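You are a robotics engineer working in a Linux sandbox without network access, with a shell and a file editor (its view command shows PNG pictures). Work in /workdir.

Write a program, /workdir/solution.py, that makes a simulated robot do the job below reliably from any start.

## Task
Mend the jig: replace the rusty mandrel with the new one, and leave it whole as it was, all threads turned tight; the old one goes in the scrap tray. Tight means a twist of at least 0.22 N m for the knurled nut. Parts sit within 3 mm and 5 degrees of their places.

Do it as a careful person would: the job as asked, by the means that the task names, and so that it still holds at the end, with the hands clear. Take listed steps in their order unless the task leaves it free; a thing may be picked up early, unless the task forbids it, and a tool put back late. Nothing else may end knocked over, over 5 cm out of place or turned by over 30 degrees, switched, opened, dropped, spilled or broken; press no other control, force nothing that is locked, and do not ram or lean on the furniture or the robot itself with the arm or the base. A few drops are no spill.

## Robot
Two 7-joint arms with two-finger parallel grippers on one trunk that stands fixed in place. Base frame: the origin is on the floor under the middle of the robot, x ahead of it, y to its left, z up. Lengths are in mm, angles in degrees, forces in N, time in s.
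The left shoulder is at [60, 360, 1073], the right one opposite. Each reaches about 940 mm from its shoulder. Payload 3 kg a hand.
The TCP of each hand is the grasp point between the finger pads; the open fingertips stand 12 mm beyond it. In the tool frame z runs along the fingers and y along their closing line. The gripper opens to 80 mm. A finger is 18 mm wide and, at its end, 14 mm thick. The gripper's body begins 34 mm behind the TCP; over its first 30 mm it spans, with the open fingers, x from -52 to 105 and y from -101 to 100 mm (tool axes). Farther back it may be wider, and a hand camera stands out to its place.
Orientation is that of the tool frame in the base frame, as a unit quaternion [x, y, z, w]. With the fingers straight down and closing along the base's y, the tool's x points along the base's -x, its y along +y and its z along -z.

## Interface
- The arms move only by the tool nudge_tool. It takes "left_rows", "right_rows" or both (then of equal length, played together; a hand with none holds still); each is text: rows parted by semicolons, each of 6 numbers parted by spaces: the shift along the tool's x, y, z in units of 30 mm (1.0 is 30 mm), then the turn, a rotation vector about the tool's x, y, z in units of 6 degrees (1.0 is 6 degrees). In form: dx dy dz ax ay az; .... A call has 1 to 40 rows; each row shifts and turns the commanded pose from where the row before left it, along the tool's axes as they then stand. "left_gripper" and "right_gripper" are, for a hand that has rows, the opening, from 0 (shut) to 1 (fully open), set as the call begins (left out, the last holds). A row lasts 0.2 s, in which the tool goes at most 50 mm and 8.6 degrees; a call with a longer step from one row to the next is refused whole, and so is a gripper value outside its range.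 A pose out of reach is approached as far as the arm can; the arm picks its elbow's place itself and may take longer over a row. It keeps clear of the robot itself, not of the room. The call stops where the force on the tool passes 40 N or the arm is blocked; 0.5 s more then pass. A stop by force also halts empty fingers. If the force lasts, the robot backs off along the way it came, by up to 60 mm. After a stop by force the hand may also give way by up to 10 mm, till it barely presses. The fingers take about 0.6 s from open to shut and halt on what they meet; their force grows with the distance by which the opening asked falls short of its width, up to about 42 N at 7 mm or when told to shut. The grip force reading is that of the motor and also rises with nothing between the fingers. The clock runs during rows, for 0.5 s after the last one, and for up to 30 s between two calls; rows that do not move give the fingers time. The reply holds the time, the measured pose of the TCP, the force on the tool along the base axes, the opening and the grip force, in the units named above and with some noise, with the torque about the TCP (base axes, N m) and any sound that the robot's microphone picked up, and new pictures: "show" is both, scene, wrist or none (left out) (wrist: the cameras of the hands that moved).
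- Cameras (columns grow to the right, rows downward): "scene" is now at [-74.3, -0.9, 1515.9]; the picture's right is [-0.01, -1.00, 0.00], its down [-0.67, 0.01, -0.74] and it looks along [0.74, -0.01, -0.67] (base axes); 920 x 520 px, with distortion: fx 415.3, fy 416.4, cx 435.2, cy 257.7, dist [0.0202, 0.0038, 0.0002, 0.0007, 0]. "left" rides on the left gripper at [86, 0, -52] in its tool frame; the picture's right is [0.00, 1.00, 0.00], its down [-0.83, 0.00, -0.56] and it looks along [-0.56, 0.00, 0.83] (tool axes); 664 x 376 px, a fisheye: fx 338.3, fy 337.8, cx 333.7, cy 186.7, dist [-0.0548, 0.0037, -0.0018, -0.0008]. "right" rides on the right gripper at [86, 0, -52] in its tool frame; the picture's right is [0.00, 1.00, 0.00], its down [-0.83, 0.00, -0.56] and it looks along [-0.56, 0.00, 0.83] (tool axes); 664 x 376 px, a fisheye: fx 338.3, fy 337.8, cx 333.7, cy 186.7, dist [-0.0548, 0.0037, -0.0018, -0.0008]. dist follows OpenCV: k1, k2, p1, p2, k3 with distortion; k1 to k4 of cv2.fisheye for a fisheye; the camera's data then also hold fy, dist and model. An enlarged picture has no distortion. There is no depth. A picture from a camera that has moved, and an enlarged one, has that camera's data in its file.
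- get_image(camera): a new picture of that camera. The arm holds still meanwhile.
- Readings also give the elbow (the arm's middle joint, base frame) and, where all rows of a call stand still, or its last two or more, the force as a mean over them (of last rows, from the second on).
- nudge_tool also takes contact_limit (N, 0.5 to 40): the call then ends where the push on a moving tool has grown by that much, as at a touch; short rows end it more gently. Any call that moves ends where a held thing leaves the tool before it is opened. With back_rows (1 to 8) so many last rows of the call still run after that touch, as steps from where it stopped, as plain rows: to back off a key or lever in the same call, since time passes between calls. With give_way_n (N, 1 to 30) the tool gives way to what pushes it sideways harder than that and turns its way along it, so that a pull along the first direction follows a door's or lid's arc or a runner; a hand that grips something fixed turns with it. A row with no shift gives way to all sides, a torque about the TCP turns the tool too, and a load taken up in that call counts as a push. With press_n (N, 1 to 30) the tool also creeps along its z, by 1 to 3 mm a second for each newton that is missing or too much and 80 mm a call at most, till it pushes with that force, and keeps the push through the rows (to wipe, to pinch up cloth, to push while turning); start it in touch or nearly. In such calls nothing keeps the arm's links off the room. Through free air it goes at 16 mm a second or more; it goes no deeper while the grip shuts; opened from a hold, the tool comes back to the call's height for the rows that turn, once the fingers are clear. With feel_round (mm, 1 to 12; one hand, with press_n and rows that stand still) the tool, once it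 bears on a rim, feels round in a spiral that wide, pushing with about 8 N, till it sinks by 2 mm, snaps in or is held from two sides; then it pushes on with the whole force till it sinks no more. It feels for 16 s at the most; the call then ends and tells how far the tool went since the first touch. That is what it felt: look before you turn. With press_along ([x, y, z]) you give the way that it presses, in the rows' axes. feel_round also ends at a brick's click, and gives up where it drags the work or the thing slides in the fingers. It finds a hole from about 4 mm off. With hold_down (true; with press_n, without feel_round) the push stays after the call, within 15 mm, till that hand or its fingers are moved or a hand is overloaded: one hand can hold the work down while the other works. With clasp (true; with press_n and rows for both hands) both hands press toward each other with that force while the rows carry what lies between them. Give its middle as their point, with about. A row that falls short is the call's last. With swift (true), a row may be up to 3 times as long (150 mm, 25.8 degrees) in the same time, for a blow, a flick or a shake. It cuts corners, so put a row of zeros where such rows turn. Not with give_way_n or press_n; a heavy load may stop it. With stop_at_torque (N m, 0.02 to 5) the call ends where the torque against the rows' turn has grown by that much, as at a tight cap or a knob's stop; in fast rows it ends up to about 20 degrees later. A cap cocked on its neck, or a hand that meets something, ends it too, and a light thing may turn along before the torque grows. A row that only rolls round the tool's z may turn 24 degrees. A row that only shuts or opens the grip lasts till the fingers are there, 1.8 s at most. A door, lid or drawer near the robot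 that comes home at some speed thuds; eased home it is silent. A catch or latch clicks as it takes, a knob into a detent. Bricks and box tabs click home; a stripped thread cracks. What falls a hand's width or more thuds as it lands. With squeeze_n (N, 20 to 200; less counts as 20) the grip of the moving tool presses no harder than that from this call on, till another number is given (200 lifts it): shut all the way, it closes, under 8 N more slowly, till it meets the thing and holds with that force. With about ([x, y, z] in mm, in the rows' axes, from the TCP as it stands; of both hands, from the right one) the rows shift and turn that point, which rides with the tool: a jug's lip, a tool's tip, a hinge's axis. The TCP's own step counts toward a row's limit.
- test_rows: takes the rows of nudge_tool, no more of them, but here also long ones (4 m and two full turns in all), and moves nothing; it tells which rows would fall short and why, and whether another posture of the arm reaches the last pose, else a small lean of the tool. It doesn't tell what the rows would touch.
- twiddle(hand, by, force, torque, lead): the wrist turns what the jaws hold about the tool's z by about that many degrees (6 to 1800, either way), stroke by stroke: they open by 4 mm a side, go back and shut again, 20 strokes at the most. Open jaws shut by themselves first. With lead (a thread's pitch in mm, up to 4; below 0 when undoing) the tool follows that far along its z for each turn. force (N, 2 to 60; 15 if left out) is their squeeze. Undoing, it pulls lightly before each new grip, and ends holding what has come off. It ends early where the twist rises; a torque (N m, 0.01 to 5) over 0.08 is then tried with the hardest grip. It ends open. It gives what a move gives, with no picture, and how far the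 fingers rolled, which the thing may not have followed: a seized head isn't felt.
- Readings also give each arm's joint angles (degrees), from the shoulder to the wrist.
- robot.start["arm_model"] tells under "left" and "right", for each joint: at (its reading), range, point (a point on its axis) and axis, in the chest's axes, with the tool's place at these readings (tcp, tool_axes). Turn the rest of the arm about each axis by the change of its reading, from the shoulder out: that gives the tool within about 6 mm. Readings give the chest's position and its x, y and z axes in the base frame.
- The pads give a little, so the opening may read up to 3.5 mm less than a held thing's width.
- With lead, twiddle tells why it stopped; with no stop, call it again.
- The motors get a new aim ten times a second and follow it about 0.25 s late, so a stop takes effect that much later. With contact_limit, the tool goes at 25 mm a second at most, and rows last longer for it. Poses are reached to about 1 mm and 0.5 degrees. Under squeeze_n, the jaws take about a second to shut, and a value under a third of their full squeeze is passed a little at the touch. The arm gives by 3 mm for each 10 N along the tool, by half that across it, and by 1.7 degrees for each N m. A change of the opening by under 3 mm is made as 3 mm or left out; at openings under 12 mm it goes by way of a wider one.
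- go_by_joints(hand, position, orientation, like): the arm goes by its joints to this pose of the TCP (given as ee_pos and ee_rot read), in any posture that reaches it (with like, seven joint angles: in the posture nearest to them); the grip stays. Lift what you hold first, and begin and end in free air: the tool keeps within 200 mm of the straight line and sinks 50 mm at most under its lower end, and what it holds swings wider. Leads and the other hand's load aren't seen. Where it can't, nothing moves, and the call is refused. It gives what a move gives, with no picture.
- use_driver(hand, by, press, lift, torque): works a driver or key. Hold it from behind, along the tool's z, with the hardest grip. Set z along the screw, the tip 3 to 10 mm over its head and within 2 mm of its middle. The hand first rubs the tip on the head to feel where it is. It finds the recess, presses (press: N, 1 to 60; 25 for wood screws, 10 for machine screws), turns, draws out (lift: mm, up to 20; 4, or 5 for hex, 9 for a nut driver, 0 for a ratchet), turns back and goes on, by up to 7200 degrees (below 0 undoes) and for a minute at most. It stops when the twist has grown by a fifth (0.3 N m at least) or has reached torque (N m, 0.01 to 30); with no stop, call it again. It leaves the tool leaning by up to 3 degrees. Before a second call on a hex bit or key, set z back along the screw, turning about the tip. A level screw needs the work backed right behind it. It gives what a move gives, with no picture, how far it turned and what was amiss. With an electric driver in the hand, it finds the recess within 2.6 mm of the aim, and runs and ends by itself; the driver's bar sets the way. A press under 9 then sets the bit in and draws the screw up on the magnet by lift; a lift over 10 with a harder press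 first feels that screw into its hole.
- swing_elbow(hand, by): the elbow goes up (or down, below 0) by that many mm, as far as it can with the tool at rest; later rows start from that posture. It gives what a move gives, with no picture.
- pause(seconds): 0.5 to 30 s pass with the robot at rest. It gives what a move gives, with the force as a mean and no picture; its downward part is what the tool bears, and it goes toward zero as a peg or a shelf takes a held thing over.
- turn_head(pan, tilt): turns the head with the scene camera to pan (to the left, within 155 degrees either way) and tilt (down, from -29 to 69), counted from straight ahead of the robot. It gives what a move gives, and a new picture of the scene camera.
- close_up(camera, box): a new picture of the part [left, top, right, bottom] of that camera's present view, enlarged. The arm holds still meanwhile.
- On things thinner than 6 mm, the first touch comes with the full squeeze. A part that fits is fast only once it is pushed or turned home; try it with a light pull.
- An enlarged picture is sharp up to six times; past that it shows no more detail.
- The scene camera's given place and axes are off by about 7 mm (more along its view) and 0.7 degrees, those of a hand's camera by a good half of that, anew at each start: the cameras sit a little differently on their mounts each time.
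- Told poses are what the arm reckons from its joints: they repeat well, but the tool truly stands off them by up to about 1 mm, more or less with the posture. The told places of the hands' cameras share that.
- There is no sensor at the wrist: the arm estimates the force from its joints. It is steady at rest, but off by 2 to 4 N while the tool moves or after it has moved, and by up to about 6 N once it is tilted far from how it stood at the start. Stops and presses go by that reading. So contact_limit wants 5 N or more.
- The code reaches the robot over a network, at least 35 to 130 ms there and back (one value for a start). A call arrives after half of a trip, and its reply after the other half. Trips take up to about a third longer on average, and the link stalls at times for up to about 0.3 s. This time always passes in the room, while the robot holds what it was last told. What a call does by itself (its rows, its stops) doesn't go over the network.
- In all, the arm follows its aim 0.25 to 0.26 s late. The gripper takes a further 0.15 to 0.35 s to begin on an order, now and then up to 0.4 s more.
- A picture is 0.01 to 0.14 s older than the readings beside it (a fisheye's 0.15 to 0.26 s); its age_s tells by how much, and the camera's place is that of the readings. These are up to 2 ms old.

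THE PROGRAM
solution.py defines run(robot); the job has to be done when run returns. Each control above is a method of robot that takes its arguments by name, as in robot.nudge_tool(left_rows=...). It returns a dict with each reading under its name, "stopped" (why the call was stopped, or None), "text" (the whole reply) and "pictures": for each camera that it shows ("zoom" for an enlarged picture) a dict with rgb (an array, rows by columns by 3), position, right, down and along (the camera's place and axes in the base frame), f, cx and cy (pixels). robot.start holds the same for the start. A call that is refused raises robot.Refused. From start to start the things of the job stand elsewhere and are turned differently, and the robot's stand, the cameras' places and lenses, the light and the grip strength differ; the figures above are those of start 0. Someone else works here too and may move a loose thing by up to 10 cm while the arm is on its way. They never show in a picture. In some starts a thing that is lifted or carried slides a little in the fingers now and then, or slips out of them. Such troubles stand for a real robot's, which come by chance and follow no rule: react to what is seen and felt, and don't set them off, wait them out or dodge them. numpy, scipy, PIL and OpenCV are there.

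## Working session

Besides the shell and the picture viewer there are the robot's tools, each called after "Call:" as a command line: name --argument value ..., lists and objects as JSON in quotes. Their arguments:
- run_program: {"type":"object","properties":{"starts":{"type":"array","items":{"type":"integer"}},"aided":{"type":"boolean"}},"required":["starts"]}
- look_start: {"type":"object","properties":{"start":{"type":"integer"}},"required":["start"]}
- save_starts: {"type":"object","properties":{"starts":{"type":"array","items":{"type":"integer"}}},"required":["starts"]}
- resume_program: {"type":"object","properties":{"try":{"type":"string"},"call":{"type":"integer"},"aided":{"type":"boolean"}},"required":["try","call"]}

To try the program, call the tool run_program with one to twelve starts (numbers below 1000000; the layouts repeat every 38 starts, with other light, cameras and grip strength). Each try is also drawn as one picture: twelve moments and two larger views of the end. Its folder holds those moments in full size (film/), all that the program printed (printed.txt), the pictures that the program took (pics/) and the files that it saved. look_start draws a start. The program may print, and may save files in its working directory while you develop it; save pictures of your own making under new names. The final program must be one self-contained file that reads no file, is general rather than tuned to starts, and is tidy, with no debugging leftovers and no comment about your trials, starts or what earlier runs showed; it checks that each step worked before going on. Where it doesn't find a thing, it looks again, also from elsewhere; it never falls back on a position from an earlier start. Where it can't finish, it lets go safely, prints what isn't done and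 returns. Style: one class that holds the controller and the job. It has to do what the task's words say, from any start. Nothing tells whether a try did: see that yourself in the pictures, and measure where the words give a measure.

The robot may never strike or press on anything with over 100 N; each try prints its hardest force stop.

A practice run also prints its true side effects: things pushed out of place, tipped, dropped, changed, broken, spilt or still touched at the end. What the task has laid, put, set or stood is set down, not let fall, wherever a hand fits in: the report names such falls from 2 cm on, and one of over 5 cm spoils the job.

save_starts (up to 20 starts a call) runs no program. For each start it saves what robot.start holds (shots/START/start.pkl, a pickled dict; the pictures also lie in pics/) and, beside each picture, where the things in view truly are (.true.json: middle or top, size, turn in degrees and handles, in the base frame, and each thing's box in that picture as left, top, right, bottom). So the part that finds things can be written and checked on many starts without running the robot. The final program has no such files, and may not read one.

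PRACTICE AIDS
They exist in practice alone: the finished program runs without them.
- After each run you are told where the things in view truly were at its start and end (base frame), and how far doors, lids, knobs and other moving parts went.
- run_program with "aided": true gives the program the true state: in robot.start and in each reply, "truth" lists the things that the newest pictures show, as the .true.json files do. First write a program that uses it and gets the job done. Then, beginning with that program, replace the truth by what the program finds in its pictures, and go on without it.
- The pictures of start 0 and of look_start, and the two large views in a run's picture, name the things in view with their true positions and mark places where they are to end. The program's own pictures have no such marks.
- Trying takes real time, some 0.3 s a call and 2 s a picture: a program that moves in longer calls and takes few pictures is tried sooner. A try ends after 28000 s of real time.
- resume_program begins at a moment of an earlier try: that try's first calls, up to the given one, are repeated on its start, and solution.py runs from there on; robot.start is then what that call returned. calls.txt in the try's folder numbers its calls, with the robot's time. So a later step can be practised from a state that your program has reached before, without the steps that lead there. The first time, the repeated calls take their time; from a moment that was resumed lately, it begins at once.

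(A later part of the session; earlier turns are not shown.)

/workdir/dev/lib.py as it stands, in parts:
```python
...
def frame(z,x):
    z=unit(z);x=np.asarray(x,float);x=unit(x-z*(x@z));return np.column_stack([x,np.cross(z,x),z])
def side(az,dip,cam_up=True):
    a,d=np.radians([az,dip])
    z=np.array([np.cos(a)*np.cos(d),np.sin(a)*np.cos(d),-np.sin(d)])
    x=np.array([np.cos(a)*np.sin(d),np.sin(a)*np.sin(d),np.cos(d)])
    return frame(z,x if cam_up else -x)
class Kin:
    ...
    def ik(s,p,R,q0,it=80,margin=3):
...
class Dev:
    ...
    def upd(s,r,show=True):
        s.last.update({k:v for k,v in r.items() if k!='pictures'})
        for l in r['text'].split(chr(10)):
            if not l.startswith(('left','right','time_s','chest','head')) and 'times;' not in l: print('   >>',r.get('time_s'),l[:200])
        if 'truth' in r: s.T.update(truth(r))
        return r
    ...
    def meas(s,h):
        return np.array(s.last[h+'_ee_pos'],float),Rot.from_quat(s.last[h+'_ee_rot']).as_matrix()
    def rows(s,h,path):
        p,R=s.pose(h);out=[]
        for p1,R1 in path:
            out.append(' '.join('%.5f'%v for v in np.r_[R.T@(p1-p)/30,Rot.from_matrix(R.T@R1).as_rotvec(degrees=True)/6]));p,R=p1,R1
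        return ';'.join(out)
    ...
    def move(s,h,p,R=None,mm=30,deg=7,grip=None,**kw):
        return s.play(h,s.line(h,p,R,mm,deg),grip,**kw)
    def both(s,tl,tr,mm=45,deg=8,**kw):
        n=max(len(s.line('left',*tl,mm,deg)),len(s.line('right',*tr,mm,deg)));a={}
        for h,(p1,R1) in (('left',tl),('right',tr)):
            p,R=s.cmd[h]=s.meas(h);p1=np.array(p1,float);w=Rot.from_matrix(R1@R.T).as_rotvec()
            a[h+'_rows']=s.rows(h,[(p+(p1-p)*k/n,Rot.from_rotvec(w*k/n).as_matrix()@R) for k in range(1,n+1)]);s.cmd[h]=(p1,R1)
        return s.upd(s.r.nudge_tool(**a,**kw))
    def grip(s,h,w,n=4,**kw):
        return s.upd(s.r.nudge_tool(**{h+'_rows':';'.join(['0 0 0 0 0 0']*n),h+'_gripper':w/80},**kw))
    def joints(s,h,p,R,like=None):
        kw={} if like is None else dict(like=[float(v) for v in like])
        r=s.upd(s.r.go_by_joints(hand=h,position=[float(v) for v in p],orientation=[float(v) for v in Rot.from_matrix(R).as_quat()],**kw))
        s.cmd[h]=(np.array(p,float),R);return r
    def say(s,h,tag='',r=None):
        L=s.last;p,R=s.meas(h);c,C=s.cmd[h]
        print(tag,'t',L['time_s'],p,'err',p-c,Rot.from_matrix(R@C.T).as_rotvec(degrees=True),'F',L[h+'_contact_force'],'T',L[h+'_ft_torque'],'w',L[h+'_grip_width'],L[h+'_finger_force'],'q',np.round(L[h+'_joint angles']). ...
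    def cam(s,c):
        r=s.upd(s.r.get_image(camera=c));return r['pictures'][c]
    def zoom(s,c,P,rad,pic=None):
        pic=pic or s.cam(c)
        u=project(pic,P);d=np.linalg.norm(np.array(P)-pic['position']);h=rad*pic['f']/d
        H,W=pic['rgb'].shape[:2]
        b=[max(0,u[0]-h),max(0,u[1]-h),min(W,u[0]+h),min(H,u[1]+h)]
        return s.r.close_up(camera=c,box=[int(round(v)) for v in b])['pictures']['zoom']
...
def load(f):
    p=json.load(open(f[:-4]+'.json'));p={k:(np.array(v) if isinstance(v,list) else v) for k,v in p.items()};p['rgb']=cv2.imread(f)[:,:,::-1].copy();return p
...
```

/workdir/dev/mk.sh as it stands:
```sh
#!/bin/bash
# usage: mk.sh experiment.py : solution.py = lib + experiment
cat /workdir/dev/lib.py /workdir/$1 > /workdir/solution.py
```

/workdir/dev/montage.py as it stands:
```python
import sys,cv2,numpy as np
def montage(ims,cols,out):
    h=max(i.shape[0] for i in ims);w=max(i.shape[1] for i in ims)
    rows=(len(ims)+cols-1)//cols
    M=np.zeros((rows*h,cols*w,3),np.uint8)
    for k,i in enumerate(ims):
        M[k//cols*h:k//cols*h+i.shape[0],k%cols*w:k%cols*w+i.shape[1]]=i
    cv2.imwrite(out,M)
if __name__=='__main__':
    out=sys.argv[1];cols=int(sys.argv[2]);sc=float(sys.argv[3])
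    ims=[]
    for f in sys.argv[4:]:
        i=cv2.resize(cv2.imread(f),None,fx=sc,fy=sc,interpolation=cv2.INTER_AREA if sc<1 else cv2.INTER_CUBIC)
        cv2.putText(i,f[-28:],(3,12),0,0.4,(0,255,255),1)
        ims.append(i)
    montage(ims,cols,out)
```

View /workdir/dev/m.png

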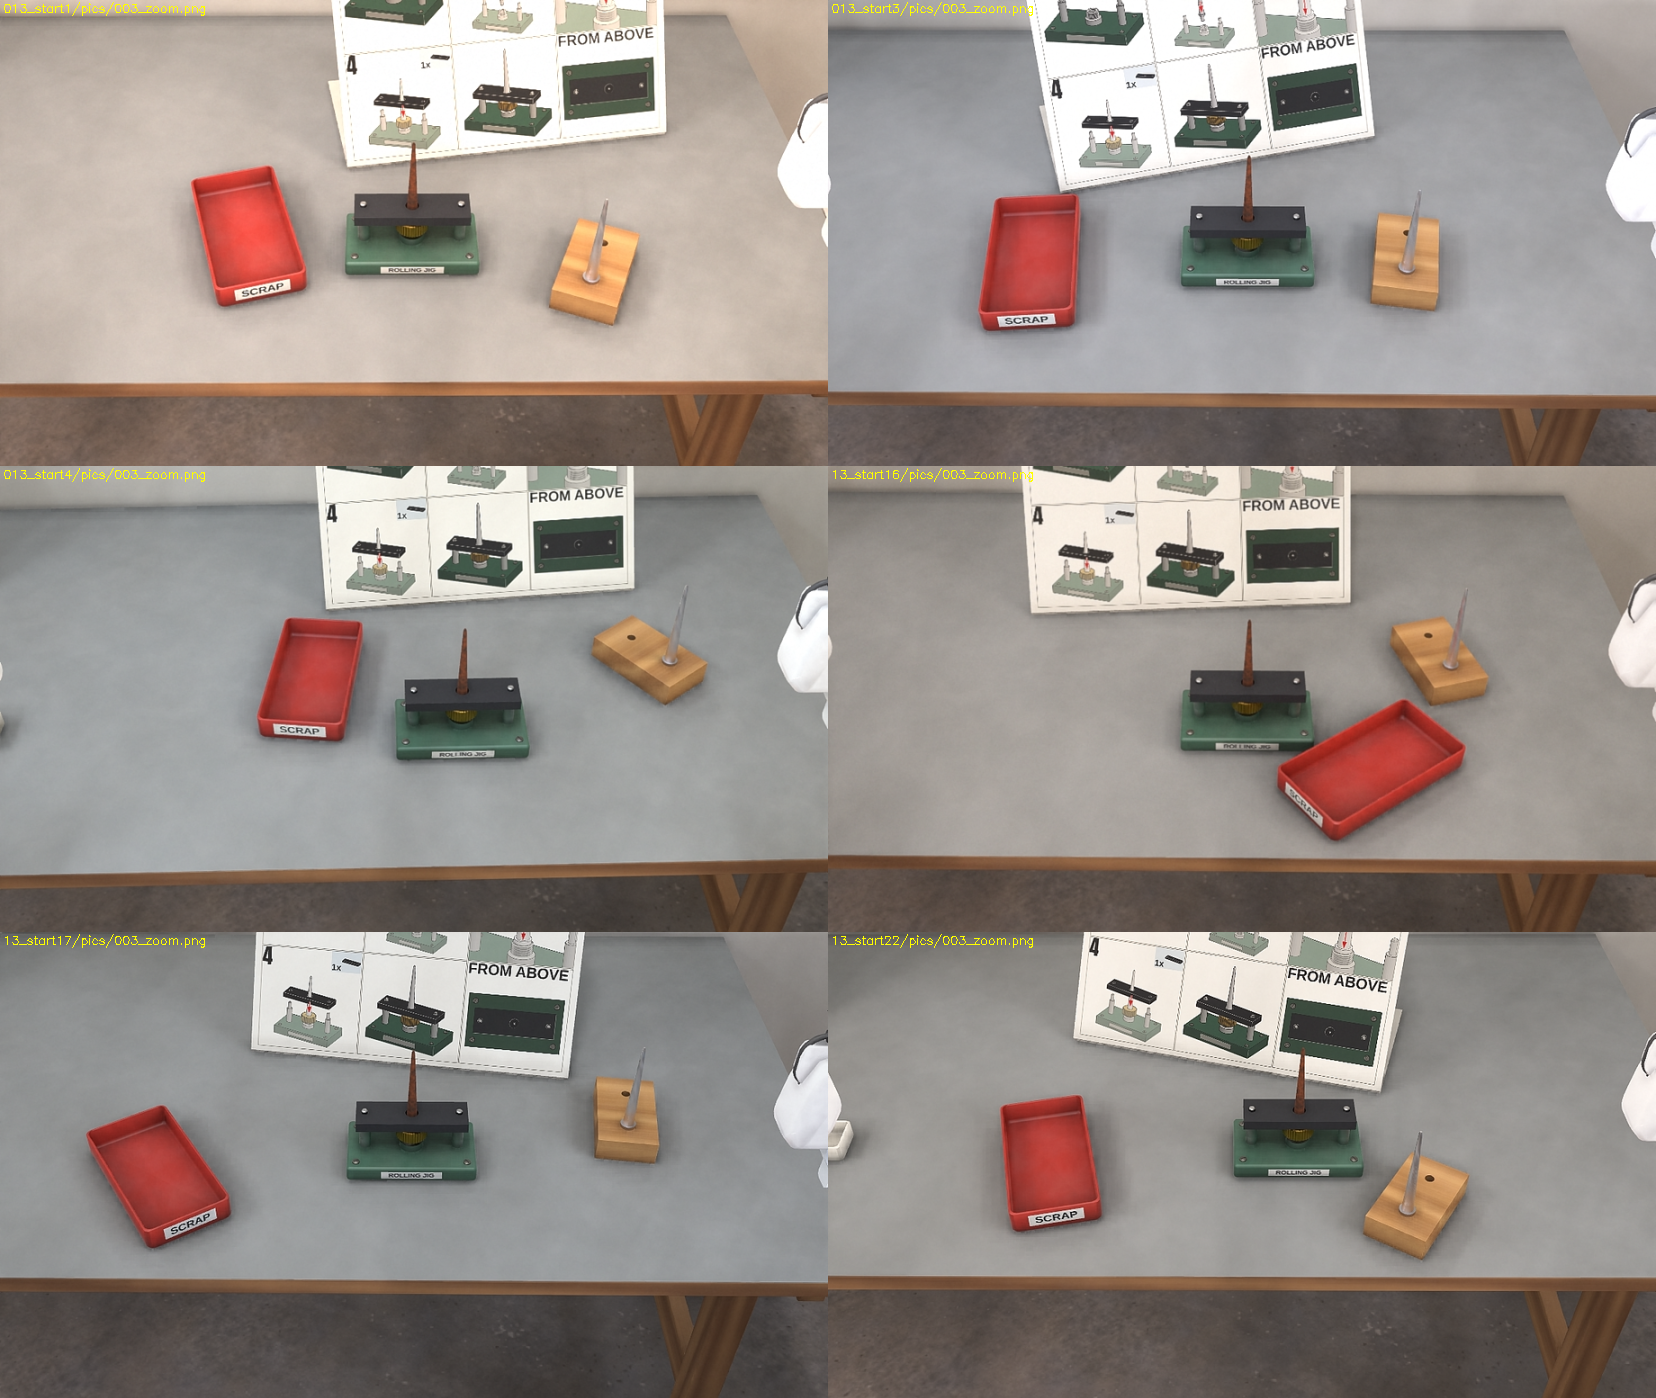

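View /workdir/dev/m1.png

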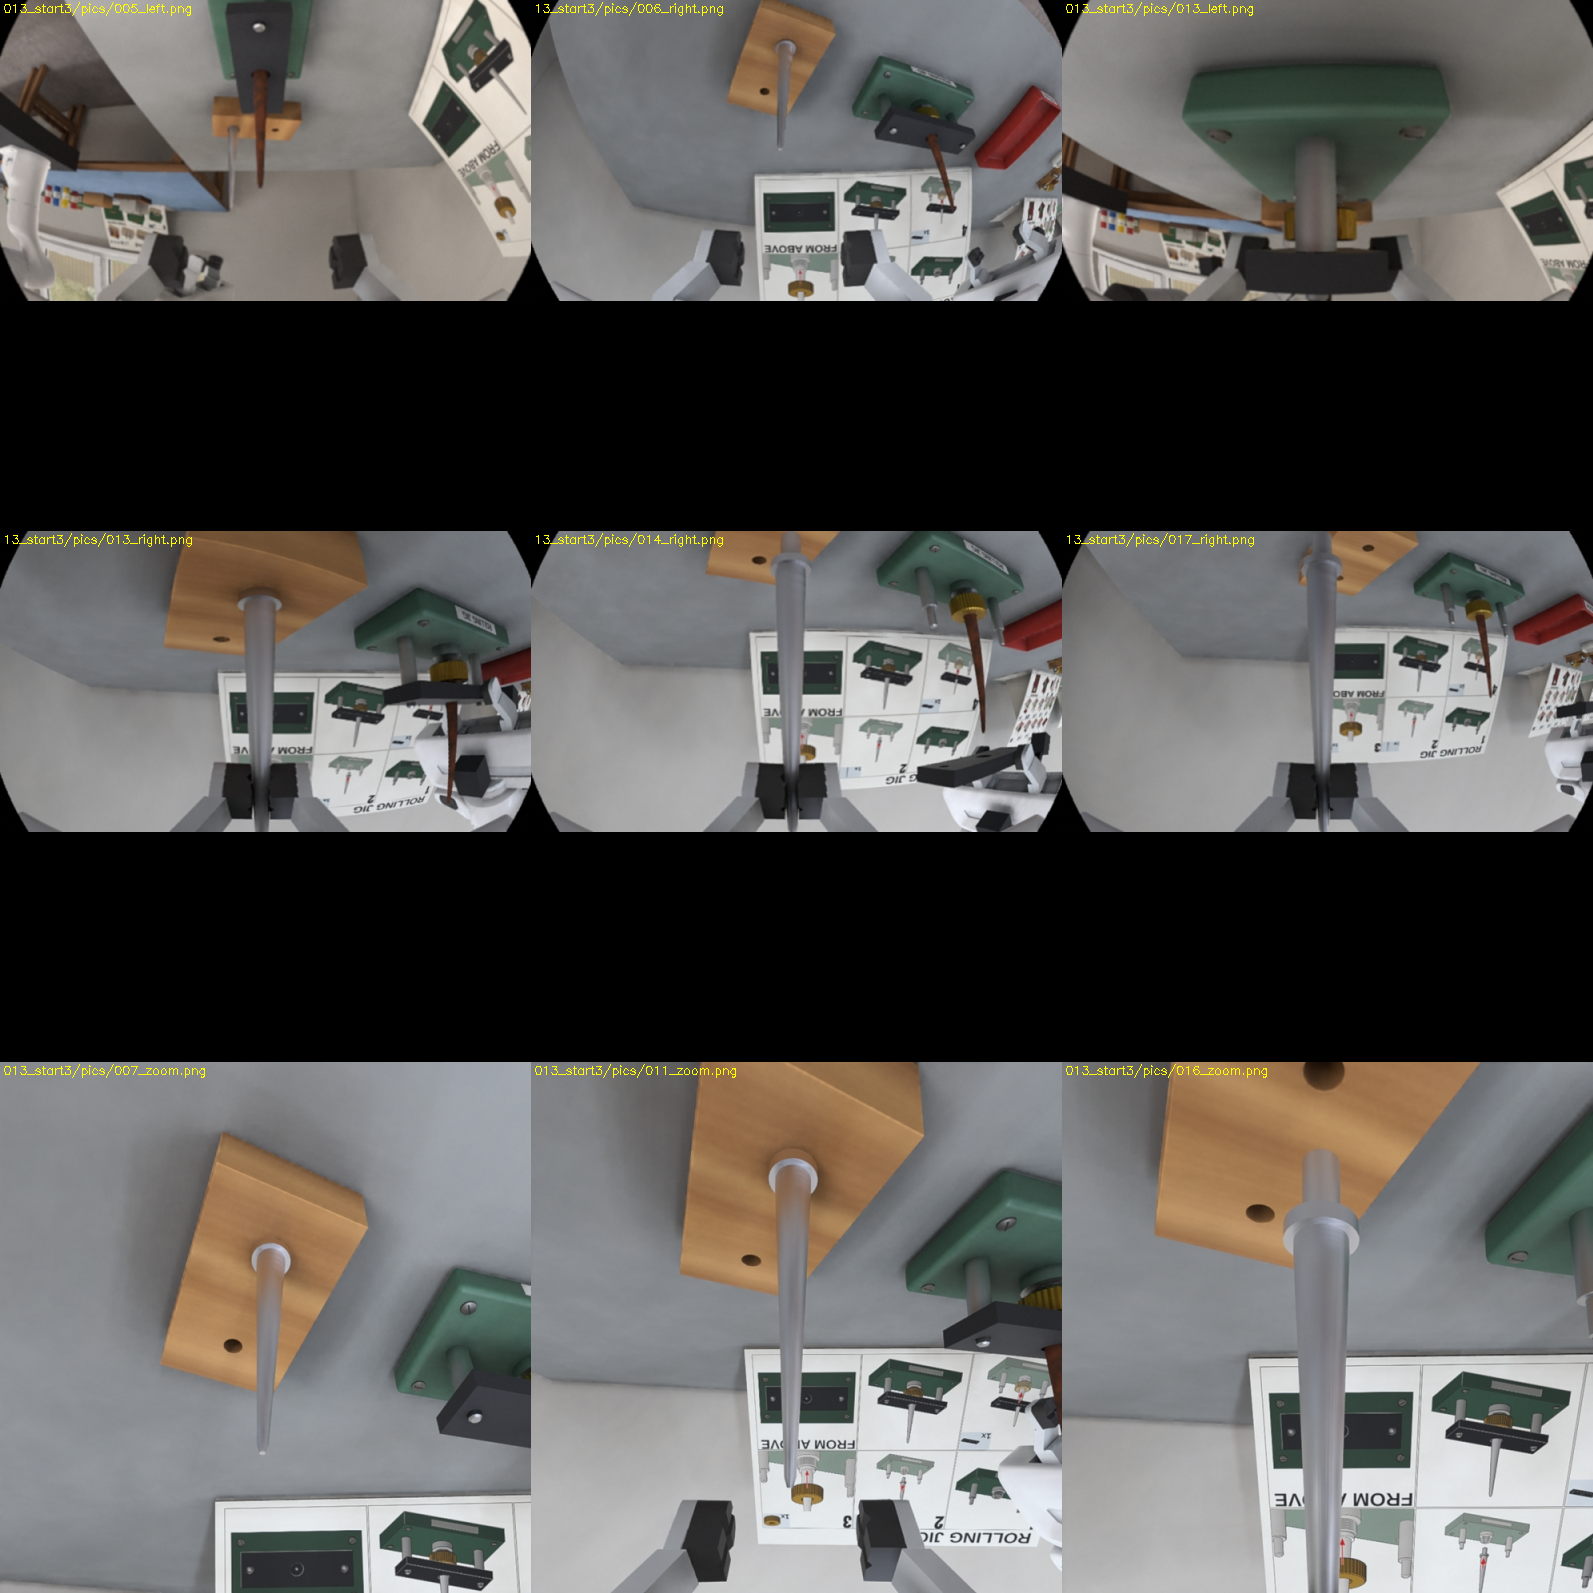

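```bash
cd /workdir; for s in 3 4 6 2; do echo == $s; grep -E "mandrel|>>" runs/013_start$s/printed.txt | cut -c1-170; done; python dev/montage.py dev/m.png 3 0.75 runs/013_start{3,4}/pics/{018_right,019_right,021_right}.png
```

```text
== 3
{'mandrel holder': [723.0, -210.0, 735.0], 'scrap tray': [723.0, 214.0, 735.0]}
   >> None taken
   >> None taken
   >> None taken
grip 11.6 new mandrel [20.71  1.41 24.12] -100.0 1 z 798.0 w 6.7 
lift 14.3 new mandrel [33.26  1.22 36.33] -108.0 0 z 842.0 w 5.2 
   >> None taken
carry 16.6 new mandrel [33.05  0.78 36.26] -108.0 0 z 881.0 w 5.2 
back 18.5 new mandrel [33.2   0.91 36.66] -108.0 1 z 840.0 w 5.2 
   >> 20.3 heard: thud
carry 20.3 new mandrel [96.43  0.64 97.75] -111.0 1 z 793.0 w 5.1 
   >> 20.9 stopped in row 1 (right hand): the held thing left the tool; the commanded pose is now the measured one
back 20.9 new mandrel [102.2   -1.83  97.9 ] -111.0 0 z 786.0 w 0.0 stopped in row 1 (right hand): the held thing left the tool; the commanded pose is now the measured on
   >> None taken
end 20.9 new mandrel [101.51  -2.06  98.59] -111.0 0 z 786.0 w 0.0 
{'mandrel holder': [723.0, -209.0, 735.0], 'scrap tray': [723.0, 214.0, 735.0]} real 111.75755095481873
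== 4
   >> None taken
   >> None taken
   >> None taken
grip 11.9 new mandrel [21.08  0.23 24.75] -53.0 1 z 798.0 w 6.7 
lift 14.5 new mandrel [33.54 -0.26 37.45] -53.0 0 z 840.0 w 5.3 
   >> None taken
   >> 17.1 heard: thud
   >> 17.1 stopped in row 7 (right hand): the held thing left the tool; the commanded pose is now the measured one
carry 17.1 new mandrel [100.27  -0.33 104.23] -54.0 1 z 786.0 w 0.0 stopped in row 7 (right hand): the held thing left the tool; the commanded pose is now the measured on
back 18.9 new mandrel [129.95 -56.28  18.28] -54.0 0 z 786.0 w 0.0 
carry 20.8 new mandrel [ 98.83   0.44 103.41] -54.0 0 z 786.0 w 0.0 
back 22.6 new mandrel [129.63 -56.96  18.61] -54.0 0 z 786.0 w 0.0 
   >> None taken
end 22.6 new mandrel [129.63 -56.96  18.61] -54.0 0 z 786.0 w 0.0 
{'scrap tray': [823.0, 93.0, 735.0], 'mandrel holder': [844.0, -320.0, 735.0]} real 114.44440650939941
== 6
{'mandrel holder': [754.0, -278.0, 735.0]}
   >> None taken
   >> None taken
   >> None taken
grip 11.3 new mandrel [21.29 -0.37 24.25] -57.0 1 z 798.0 w 6.6 
lift 13.9 new mandrel [21.12  0.01 23.57] -57.0 1 z 858.0 w 6.6 
   >> None taken
carry 16.0 new mandrel [21.02 -0.08 23.82] -57.0 1 z 898.0 w 6.6 
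back 17.8 new mandrel [21.27 -0.08 23.28] -57.0 1 z 859.0 w 6.6 
carry 19.5 new mandrel [22.4  -0.14 25.54] -54.0 0 z 896.0 w 6.6 
back 21.3 new mandrel [22.51 -0.74 25.29] -54.0 0 z 856.0 w 6.6 
   >> None taken
end 21.3 new mandrel [22.45  0.26 25.35] -54.0 0 z 856.0 w 6.6 
{'mandrel holder': [754.0, -278.0, 735.0], 'scrap tray': [832.0, 122.0, 735.0]} real 105.47798037528992
== 2
{'mandrel holder': [685.0, -165.0, 735.0], 'scrap tray': [767.0, 250.0, 735.0]}
   >> None taken
   >> None taken
   >> None taken
grip 11.8 new mandrel [23.33  0.32 25.45] -95.0 0 z 798.0 w 6.1 
lift 14.4 new mandrel [22.83 -0.15 25.11] -94.0 0 z 856.0 w 6.1 
   >> None taken
carry 16.7 new mandrel [23.54 -0.14 25.68] -94.0 0 z 895.0 w 6.1 
back 18.5 new mandrel [23.31 -0.26 26.19] -95.0 1 z 856.0 w 6.1 
carry 20.3 new mandrel [23.33 -0.44 25.47] -94.0 0 z 895.0 w 6.1 
back 22.3 new mandrel [23.14  0.47 25.22] -95.0 0 z 856.0 w 6.1 
   >> None taken
end 22.3 new mandrel [23.14  0.47 25.22] -95.0 0 z 856.0 w 6.1 
{'mandrel holder': [685.0, -165.0, 735.0], 'scrap tray': [767.0, 250.0, 735.0]} real 114.16031837463379
```

View /workdir/dev/m.png

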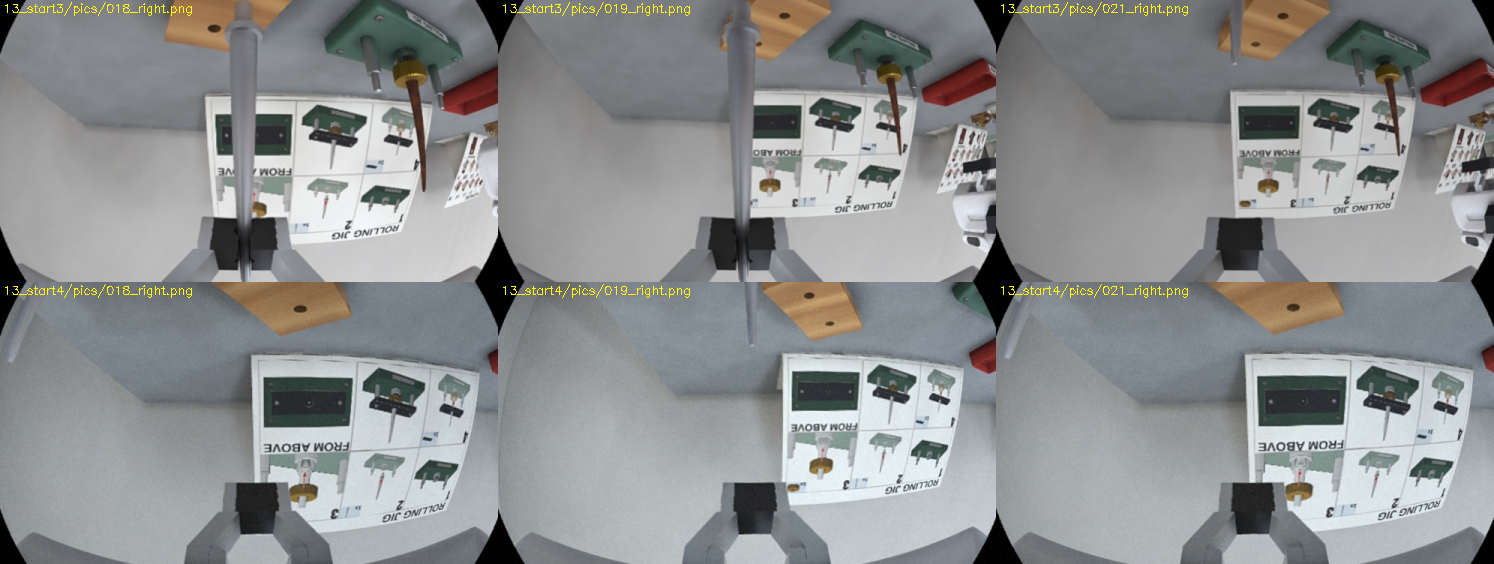

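```bash
cd /workdir; cat > dev/lay.py <<'E'
import json,numpy as np
L={}
for s in range(38):
    T={}
    import glob
    for f in glob.glob(f'/workdir/shots/{s}/pics/*.true.json'):
        for t in json.load(open(f))['things']:
            if 'centre' in t:T[t['name']]=t
    L[s]=T
if __name__=='__main__':
  for s,T in L.items():
    J=np.array((T.get('knurled nut') or T.get('paper rest') or T['rusty mandrel'])['centre'][:2])
    g=lambda n:(tuple((np.array(T[n]['centre'][:2])-J).astype(int).tolist()),int(T[n]['yaw'])) if n in T else None
    print(s,J,'new',g('new mandrel'),'tray',g('scrap tray'),[n for n in T if n not in('new mandrel','scrap tray','knurled nut','paper rest','rusty mandrel','mandrel holder')] or '')
E
python dev/lay.py; python - <<'E'
import pickle,numpy as np
s=pickle.load(open('/workdir/shots/0/start.pkl','rb'))
for h in('left','right'):
    m=s['arm_model'][h];print(h,m['range']);print(np.round(m['point']));print(m['tcp'])
E
cat dev/e8.py dev/e9.py
```

```text
0 [785. -30.] new ((17, -167), -68) tray ((10, 203), -55) 
1 [735. -30.] new ((-76, -191), -112) tray ((13, 188), -74) 
2 [735. -30.] new ((-80, -132), -95) tray ((32, 280), -88) 
3 [735. -30.] new ((-42, -175), -99) tray ((-12, 244), -86) 
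4 [735. -80.] new ((85, -258), -53) tray ((88, 173), -97) ['catch tray', 'top plate']
5 [735. -30.] new ((52, -173), -114) tray ((14, 235), -115) 
6 [735. -80.] new ((-6, -214), -57) tray None 
7 [735. -30.] new ((-62, -241), -51) tray ((-44, 261), -90) 
8 [785. -30.] new ((-103, -158), -114) tray ((4, 289), -124) 
9 [785. -80.] new ((9, -141), -85) tray ((31, 279), -74) 
10 [735. -30.] new ((20, -234), -69) tray ((-23, 202), -117) 
11 [735. -30.] new ((-33, -205), -102) tray ((-39, 271), -76) 
12 [735. -30.] new ((-13, -223), -102) tray ((66, 255), -122) 
13 [735. -30.] new ((19, -203), -107) tray ((11, 166), -114) 
14 [735. -30.] new ((72, -176), -108) tray ((-66, 235), -105) ['catch tray']
15 [735. -30.] new ((-20, -232), -126) tray ((-9, 297), -67) 
16 [735. -30.] new ((73, -243), -73) tray ((-77, -135), -144) 
17 [785. -30.] new ((24, -257), -98) tray ((-47, 291), -58) ['top plate', 'catch tray']
18 [735. -30.] new ((-126, -222), -121) tray ((65, 184), -96) 
19 [785. -30.] new ((37, -176), -124) tray ((24, 283), -75) ['catch tray', 'top plate']
20 [785. -80.] new ((-42, -259), -118) tray ((11, 171), -116) 
21 [735. -30.] new ((86, -246), -71) tray ((28, 194), -64) 
22 [785. -80.] new ((-124, -112), -122) tray ((-27, 289), -77) ['top plate', 'catch tray']
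23 [735. -80.] new ((-122, -194), -58) tray ((-30, 153), -94) 
24 [735. -30.] new ((6, -219), -122) tray None 
25 [735. -30.] new ((36, -179), -110) tray ((-39, 252), -97) ['top plate']
26 [735. -30.] new ((-128, -231), -100) tray None 
27 [735. -30.] new ((-64, -229), -95) tray ((-14, 235), -56) 
28 [785. -80.] new ((34, -198), -109) tray ((28, 293), -90) ['top plate', 'catch tray']
29 [785. -80.] new ((4, -234), -107) tray ((-29, 273), -80) 
30 [785. -80.] new ((-84, -170), -73) tray ((-30, 246), -58) ['catch tray']
31 [735. -30.] new ((-79, -208), -99) tray ((25, 233), -115) 
32 [735. -80.] new ((49, -165), -83) tray ((28, 238), -78) 
33 [735. -30.] new ((-112, -157), -104) tray ((-17, 286), -70) 
34 [735. -80.] new ((30, -208), -121) tray ((111, 256), -100) ['catch tray', 'top plate']
35 [785. -80.] new ((-92, -216), -124) tray ((-38, 234), -74) 
36 [785. -80.] new ((-35, -204), -101) tray ((15, 250), -73) 
37 [735. -80.] new ((-33, -220), -101) tray ((-4, 180), -102) ['top plate', 'catch tray']
left [[-164.0, 164.0], [-99.0, 99.0], [-164.0, 164.0], [6.0, 174.0], [-164.0, 164.0], [-33.0, 179.0], [-209.0, 119.0]]
[[ 60. 360.   0.]
 [ 60. 360.   0.]
 [ 41. 364. 315.]
 [120. 340. 320.]
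 [451. 237. 136.]
 [451. 237. 136.]
 [535. 211.  30.]]
[535.5, 210.7, -70.3]
right [[-164.0, 164.0], [-99.0, 99.0], [-164.0, 164.0], [6.0, 174.0], [-164.0, 164.0], [-33.0, 179.0], [-209.0, 119.0]]
[[  60. -360.    0.]
 [  60. -360.    0.]
 [  36. -363.  315.]
 [ 116. -346.  321.]
 [ 472. -272.  172.]
 [ 472. -272.  172.]
 [ 558. -254.   66.]]
[558.3, -254.3, -34.5]
import time
def run(robot):
    d=Dev(robot);J=np.array([785,-30,764.]);h='right'
    def at(az,dz=0,back=0,left=0):
        R=side(az,20);a=np.radians(az);f=np.array([np.cos(a),np.sin(a),0])
        return J+[0,left,3+dz]-f*(3+back),R
    def arc(a,b,step,dz=0):
        n=int(np.ceil(abs(b-a)/step));return [at(a+(b-a)*k/n,dz) for k in range(1,n+1)]
    def nut():
        d.cam(h);t=truth(d.last)['knurled nut'];print('   nut',t['centre'],t['yaw'],t['tilt'],'real',round(time.time()-t0));return t['centre'][2]-764
    def sync(): d.cmd[h]=d.meas(h)
    def tq(n=6):
        T=[]
        for k in range(n):
            d.upd(robot.pause(seconds=0.5));T.append(d.last[h+'_ft_torque']+d.last[h+'_contact_force'])
        T=np.array(T);print('    T',T.mean(0),T.std(0))
    t0=time.time()
    tq(10)
    for a in range(4,-15,-2):
        d.play(h,[at(a)]);d.say(h,str(a));tq(3);nut()
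    for k in range(3):
        d.grip(h,42,1);sync();d.play(h,arc(-14,6,5));d.grip(h,0,1);d.say(h,'shut');tq(3)
        for a in (2,-6,-14):
            d.play(h,arc(a+8 if a<0 else 6,a,1));d.say(h,str(a));tq(3);nut()
import time
def run(robot):
    d=Dev(robot);J=np.array([785,-30,764.]);h='right'
    def at(az,dz=0,back=0,left=0):
        R=side(az,20);a=np.radians(az);f=np.array([np.cos(a),np.sin(a),0])
        return J+[0,left,3+dz]-f*(3+back),R
    def arc(a,b,step,dz=0):
        n=int(np.ceil(abs(b-a)/step));return [at(a+(b-a)*k/n,dz) for k in range(1,n+1)]
    def nut():
        d.cam(h);t=truth(d.last)['knurled nut'];print('   nut',t['centre'],t['yaw'],t['tilt'],'real',round(time.time()-t0));return t['centre'][2]-764
    def sync(): d.cmd[h]=d.meas(h)
    t0=time.time();b=29.3
    d.grip(h,42,1);d.move(h,*at(0,-3,34));d.grip(h,0,1);sync()
    def drag(de,sg):
        d.move(h,*at(0,-3,33,-sg*9));d.say(h,'free')
        d.move(h,*at(0,-3,b-de,-sg*9),mm=3);d.say(h,'press %g'%de)
        for y in (-7,-5,-3,-1,2,6):
            d.play(h,[at(0,-3,b-de,sg*y)]);d.say(h,'  y %d'%y)
        d.move(h,*at(0,-3,33,sg*6));sync();nut()
    drag(3,1);drag(6,1);drag(9,1)
    d.move(h,*at(0,-3,36));d.grip(h,42,1);d.move(h,*at(6),mm=10);sync()
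    d.play(h,arc(6,-14,1),stop_at_torque=0.2);d.say(h,'free turn');d.move(h,*at(6))
    d.grip(h,0,1)
    for tq in (0.2,0.35,0.5):
        d.play(h,arc(6,-14,1),stop_at_torque=tq);d.say(h,'tq %g'%tq);print(d.last['stopped']);nut()
        d.grip(h,42,1);sync();d.move(h,*at(6));d.grip(h,0,1)
    d.grip(h,42,1);d.move(h,*at(0,-3,34));d.grip(h,0,1);sync()
    drag(9,-1)
```

```bash
cd /workdir; cat > dev/k3.py <<'E'
import sys;sys.path.insert(0,'dev')
from lib import *
from lay import L
st=pickle.load(open('shots/0/start.pkl','rb'))
K=Kin(st,'right');q0=K.at
def feas(p,R,q):
    return K.ik(np.array(p,float),R,q,it=150,margin=4)
for name,P in [('jig',(735,-30)),('jig',(785,-30)),('jig',(735,-80)),('jig',(785,-80)),('new',(607,-261)),('new',(623,-187)),('new',(661,-192)),('new',(820,-338)),('new',(822,-206)),('new',(720,-250))]:
    out=[]
    for daz in(-40,-20,0,20,40):
        az=np.degrees(np.arctan2(P[1]+360,P[0]-60))+daz
        q=q0;best=None
        for dip in range(90,9,-5):
            q1,ok=feas([*P,825],side(az,dip,False),q)
            if ok:q=q1;best=dip
            elif best:break
        out.append((daz,best,q.round().astype(int).tolist() if daz==0 else ''))
    print(name,P,out)
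E
python dev/k3.py
```

```text
jig (735, -30) [(-40, 15, ''), (-20, 20, ''), (0, 40, [32, 52, -10, 103, -13, -25, 18]), (20, 30, ''), (40, 20, '')]
jig (785, -30) [(-40, 15, ''), (-20, 20, ''), (0, 35, [30, 60, -10, 90, -11, -25, 17]), (20, 10, ''), (40, 20, '')]
jig (735, -80) [(-40, 20, ''), (-20, 30, ''), (0, 40, [29, 50, -10, 108, -10, -28, 15]), (20, 30, ''), (40, 20, '')]
jig (785, -80) [(-40, 15, ''), (-20, 15, ''), (0, 35, [27, 57, -10, 96, -9, -28, 15]), (20, 20, ''), (40, 20, '')]
new (607, -261) [(-40, 20, ''), (-20, 50, ''), (0, 55, [14, 29, -5, 142, -5, -26, 5]), (20, 50, ''), (40, 20, '')]
new (623, -187) [(-40, 20, ''), (-20, 50, ''), (0, 55, [22, 31, -7, 136, -9, -23, 10]), (20, 50, ''), (40, 20, '')]
new (661, -192) [(-40, 20, ''), (-20, 45, ''), (0, 50, [21, 36, -7, 130, -8, -26, 9]), (20, 45, ''), (40, 20, '')]
new (820, -338) [(-40, 20, ''), (-20, 25, ''), (0, 40, [2, 53, -1, 101, -2, -24, 2]), (20, 25, ''), (40, 20, '')]
new (822, -206) [(-40, 15, ''), (-20, 15, ''), (0, 35, [15, 57, -6, 96, -5, -28, 9]), (20, 15, ''), (40, 20, '')]
new (720, -250) [(-40, 20, ''), (-20, 40, ''), (0, 45, [13, 42, -5, 122, -5, -28, 6]), (20, 40, ''), (40, 20, '')]
```

```bash
cd /workdir; cat > dev/e11.py <<'E'
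import time
def run(robot):
    d=Dev(robot);t0=time.time();D=side(0,90,False)
    d.both(([450,380,1020],D),([450,-380,1020],D))
    d.upd(robot.turn_head(pan=0,tilt=42))
    T=d.T;J=np.array(T['knurled nut']['centre']);M=np.array(T['new mandrel']['centre'])
    def show(tag,h,n):
        d.cam(h);p,R=d.meas(h);t=d.T[n];L=d.last
        print(tag,R.T@(t['centre']-p),t['centre'],t['yaw'],t['tilt'],'w',L[h+'_grip_width'],'F',L[h+'_contact_force'],L['stopped'] or '')
    if J[1]<-50:
        h='left';th=np.radians(25);R=frame([0,-np.sin(th),-np.cos(th)],[0,1,0]);G=J+[0,46,12+15.5]
        d.move(h,G+[0,30,140],R,mm=45,grip=62);d.move(h,G+[0,0,30]);d.move(h,G,mm=10);d.say(h,'at');d.grip(h,0,1);show('grip',h,'paper rest')
        d.move(h,G+[0,0,115],mm=15);show('lift',h,'paper rest')
        S=G+[-175,60,-56]
        d.move(h,S+[0,0,171]);d.move(h,S+[0,0,12]);show('low',h,'paper rest');d.move(h,S-[0,0,4],mm=4,contact_limit=6);show('down',h,'paper rest');d.say(h)
        d.zoom('scene',S,120)
        d.grip(h,62,1);d.move(h,S+[0,0,80]);show('off',h,'paper rest')
        d.move(h,S+[0,0,10]);d.move(h,S,mm=5);d.grip(h,0,1);d.move(h,S+[0,0,171]);show('re',h,'paper rest')
        d.move(h,G+[0,0,115]);d.move(h,G+[0,0,22],mm=15);show('over',h,'paper rest')
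        for off in ([0,0,0],[1,0,0],[2,0,0],[0,1,0],[0,2,0],[0,-2,0]):
            d.cmd[h]=d.meas(h);d.move(h,G+[0,0,22]+off,R);d.move(h,G+off+[0,0,-3],mm=4,contact_limit=7);print(off,d.meas(h)[0]-G,d.last[h+'_contact_force'],(d.last['stopped'] or '')[:50])
        show('on',h,'paper rest')
        return
    h='right';az=np.degrees(np.arctan2(M[1]+360,M[0]-60))-40
    up=J[0]>760
    Q=side(az,0,True) if up else side(az,25,False);f=side(az,0)[:,2]
    H=M+[0,0,10]-Q[:,2]*3-(f*2 if up else 0)
    r=robot.test_rows(right_rows=d.rows(h,[(H-f*40+[0,0,120],Q)]));print({k:v for k,v in r.items() if not k.startswith(('left','right','chest'))})
    if up: d.joints(h,H-f*40+[0,0,120],Q,like=[30,50,0,90,-120,40,-25])
    else: d.move(h,H-f*40+[0,0,120],Q,mm=45)
    d.say(h,'pre');d.move(h,H-f*40,grip=40);d.zoom(h,M,70);d.move(h,H,mm=10);d.say(h,'at');d.grip(h,0,1);show('grip',h,'new mandrel')
    d.move(h,H+[0,0,25],mm=8);show('lift',h,'new mandrel');d.zoom('scene',M,130)
    l=np.cross([0,0,1],f)
    for off in (0*f,f,2*f,3*f,-2*f,l,2*l,3*l):
        d.cmd[h]=d.meas(h);d.move(h,H+[0,0,24]+off,Q,mm=8);d.move(h,H+off+[0,0,4],mm=4,contact_limit=6);print(np.round(off,1),d.meas(h)[0]-H,d.last[h+'_contact_force'],(d.last['stopped'] or '')[:30])
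    show('in',h,'new mandrel')
E
dev/mk.sh dev/e11.py
```

```text
(no output)
```

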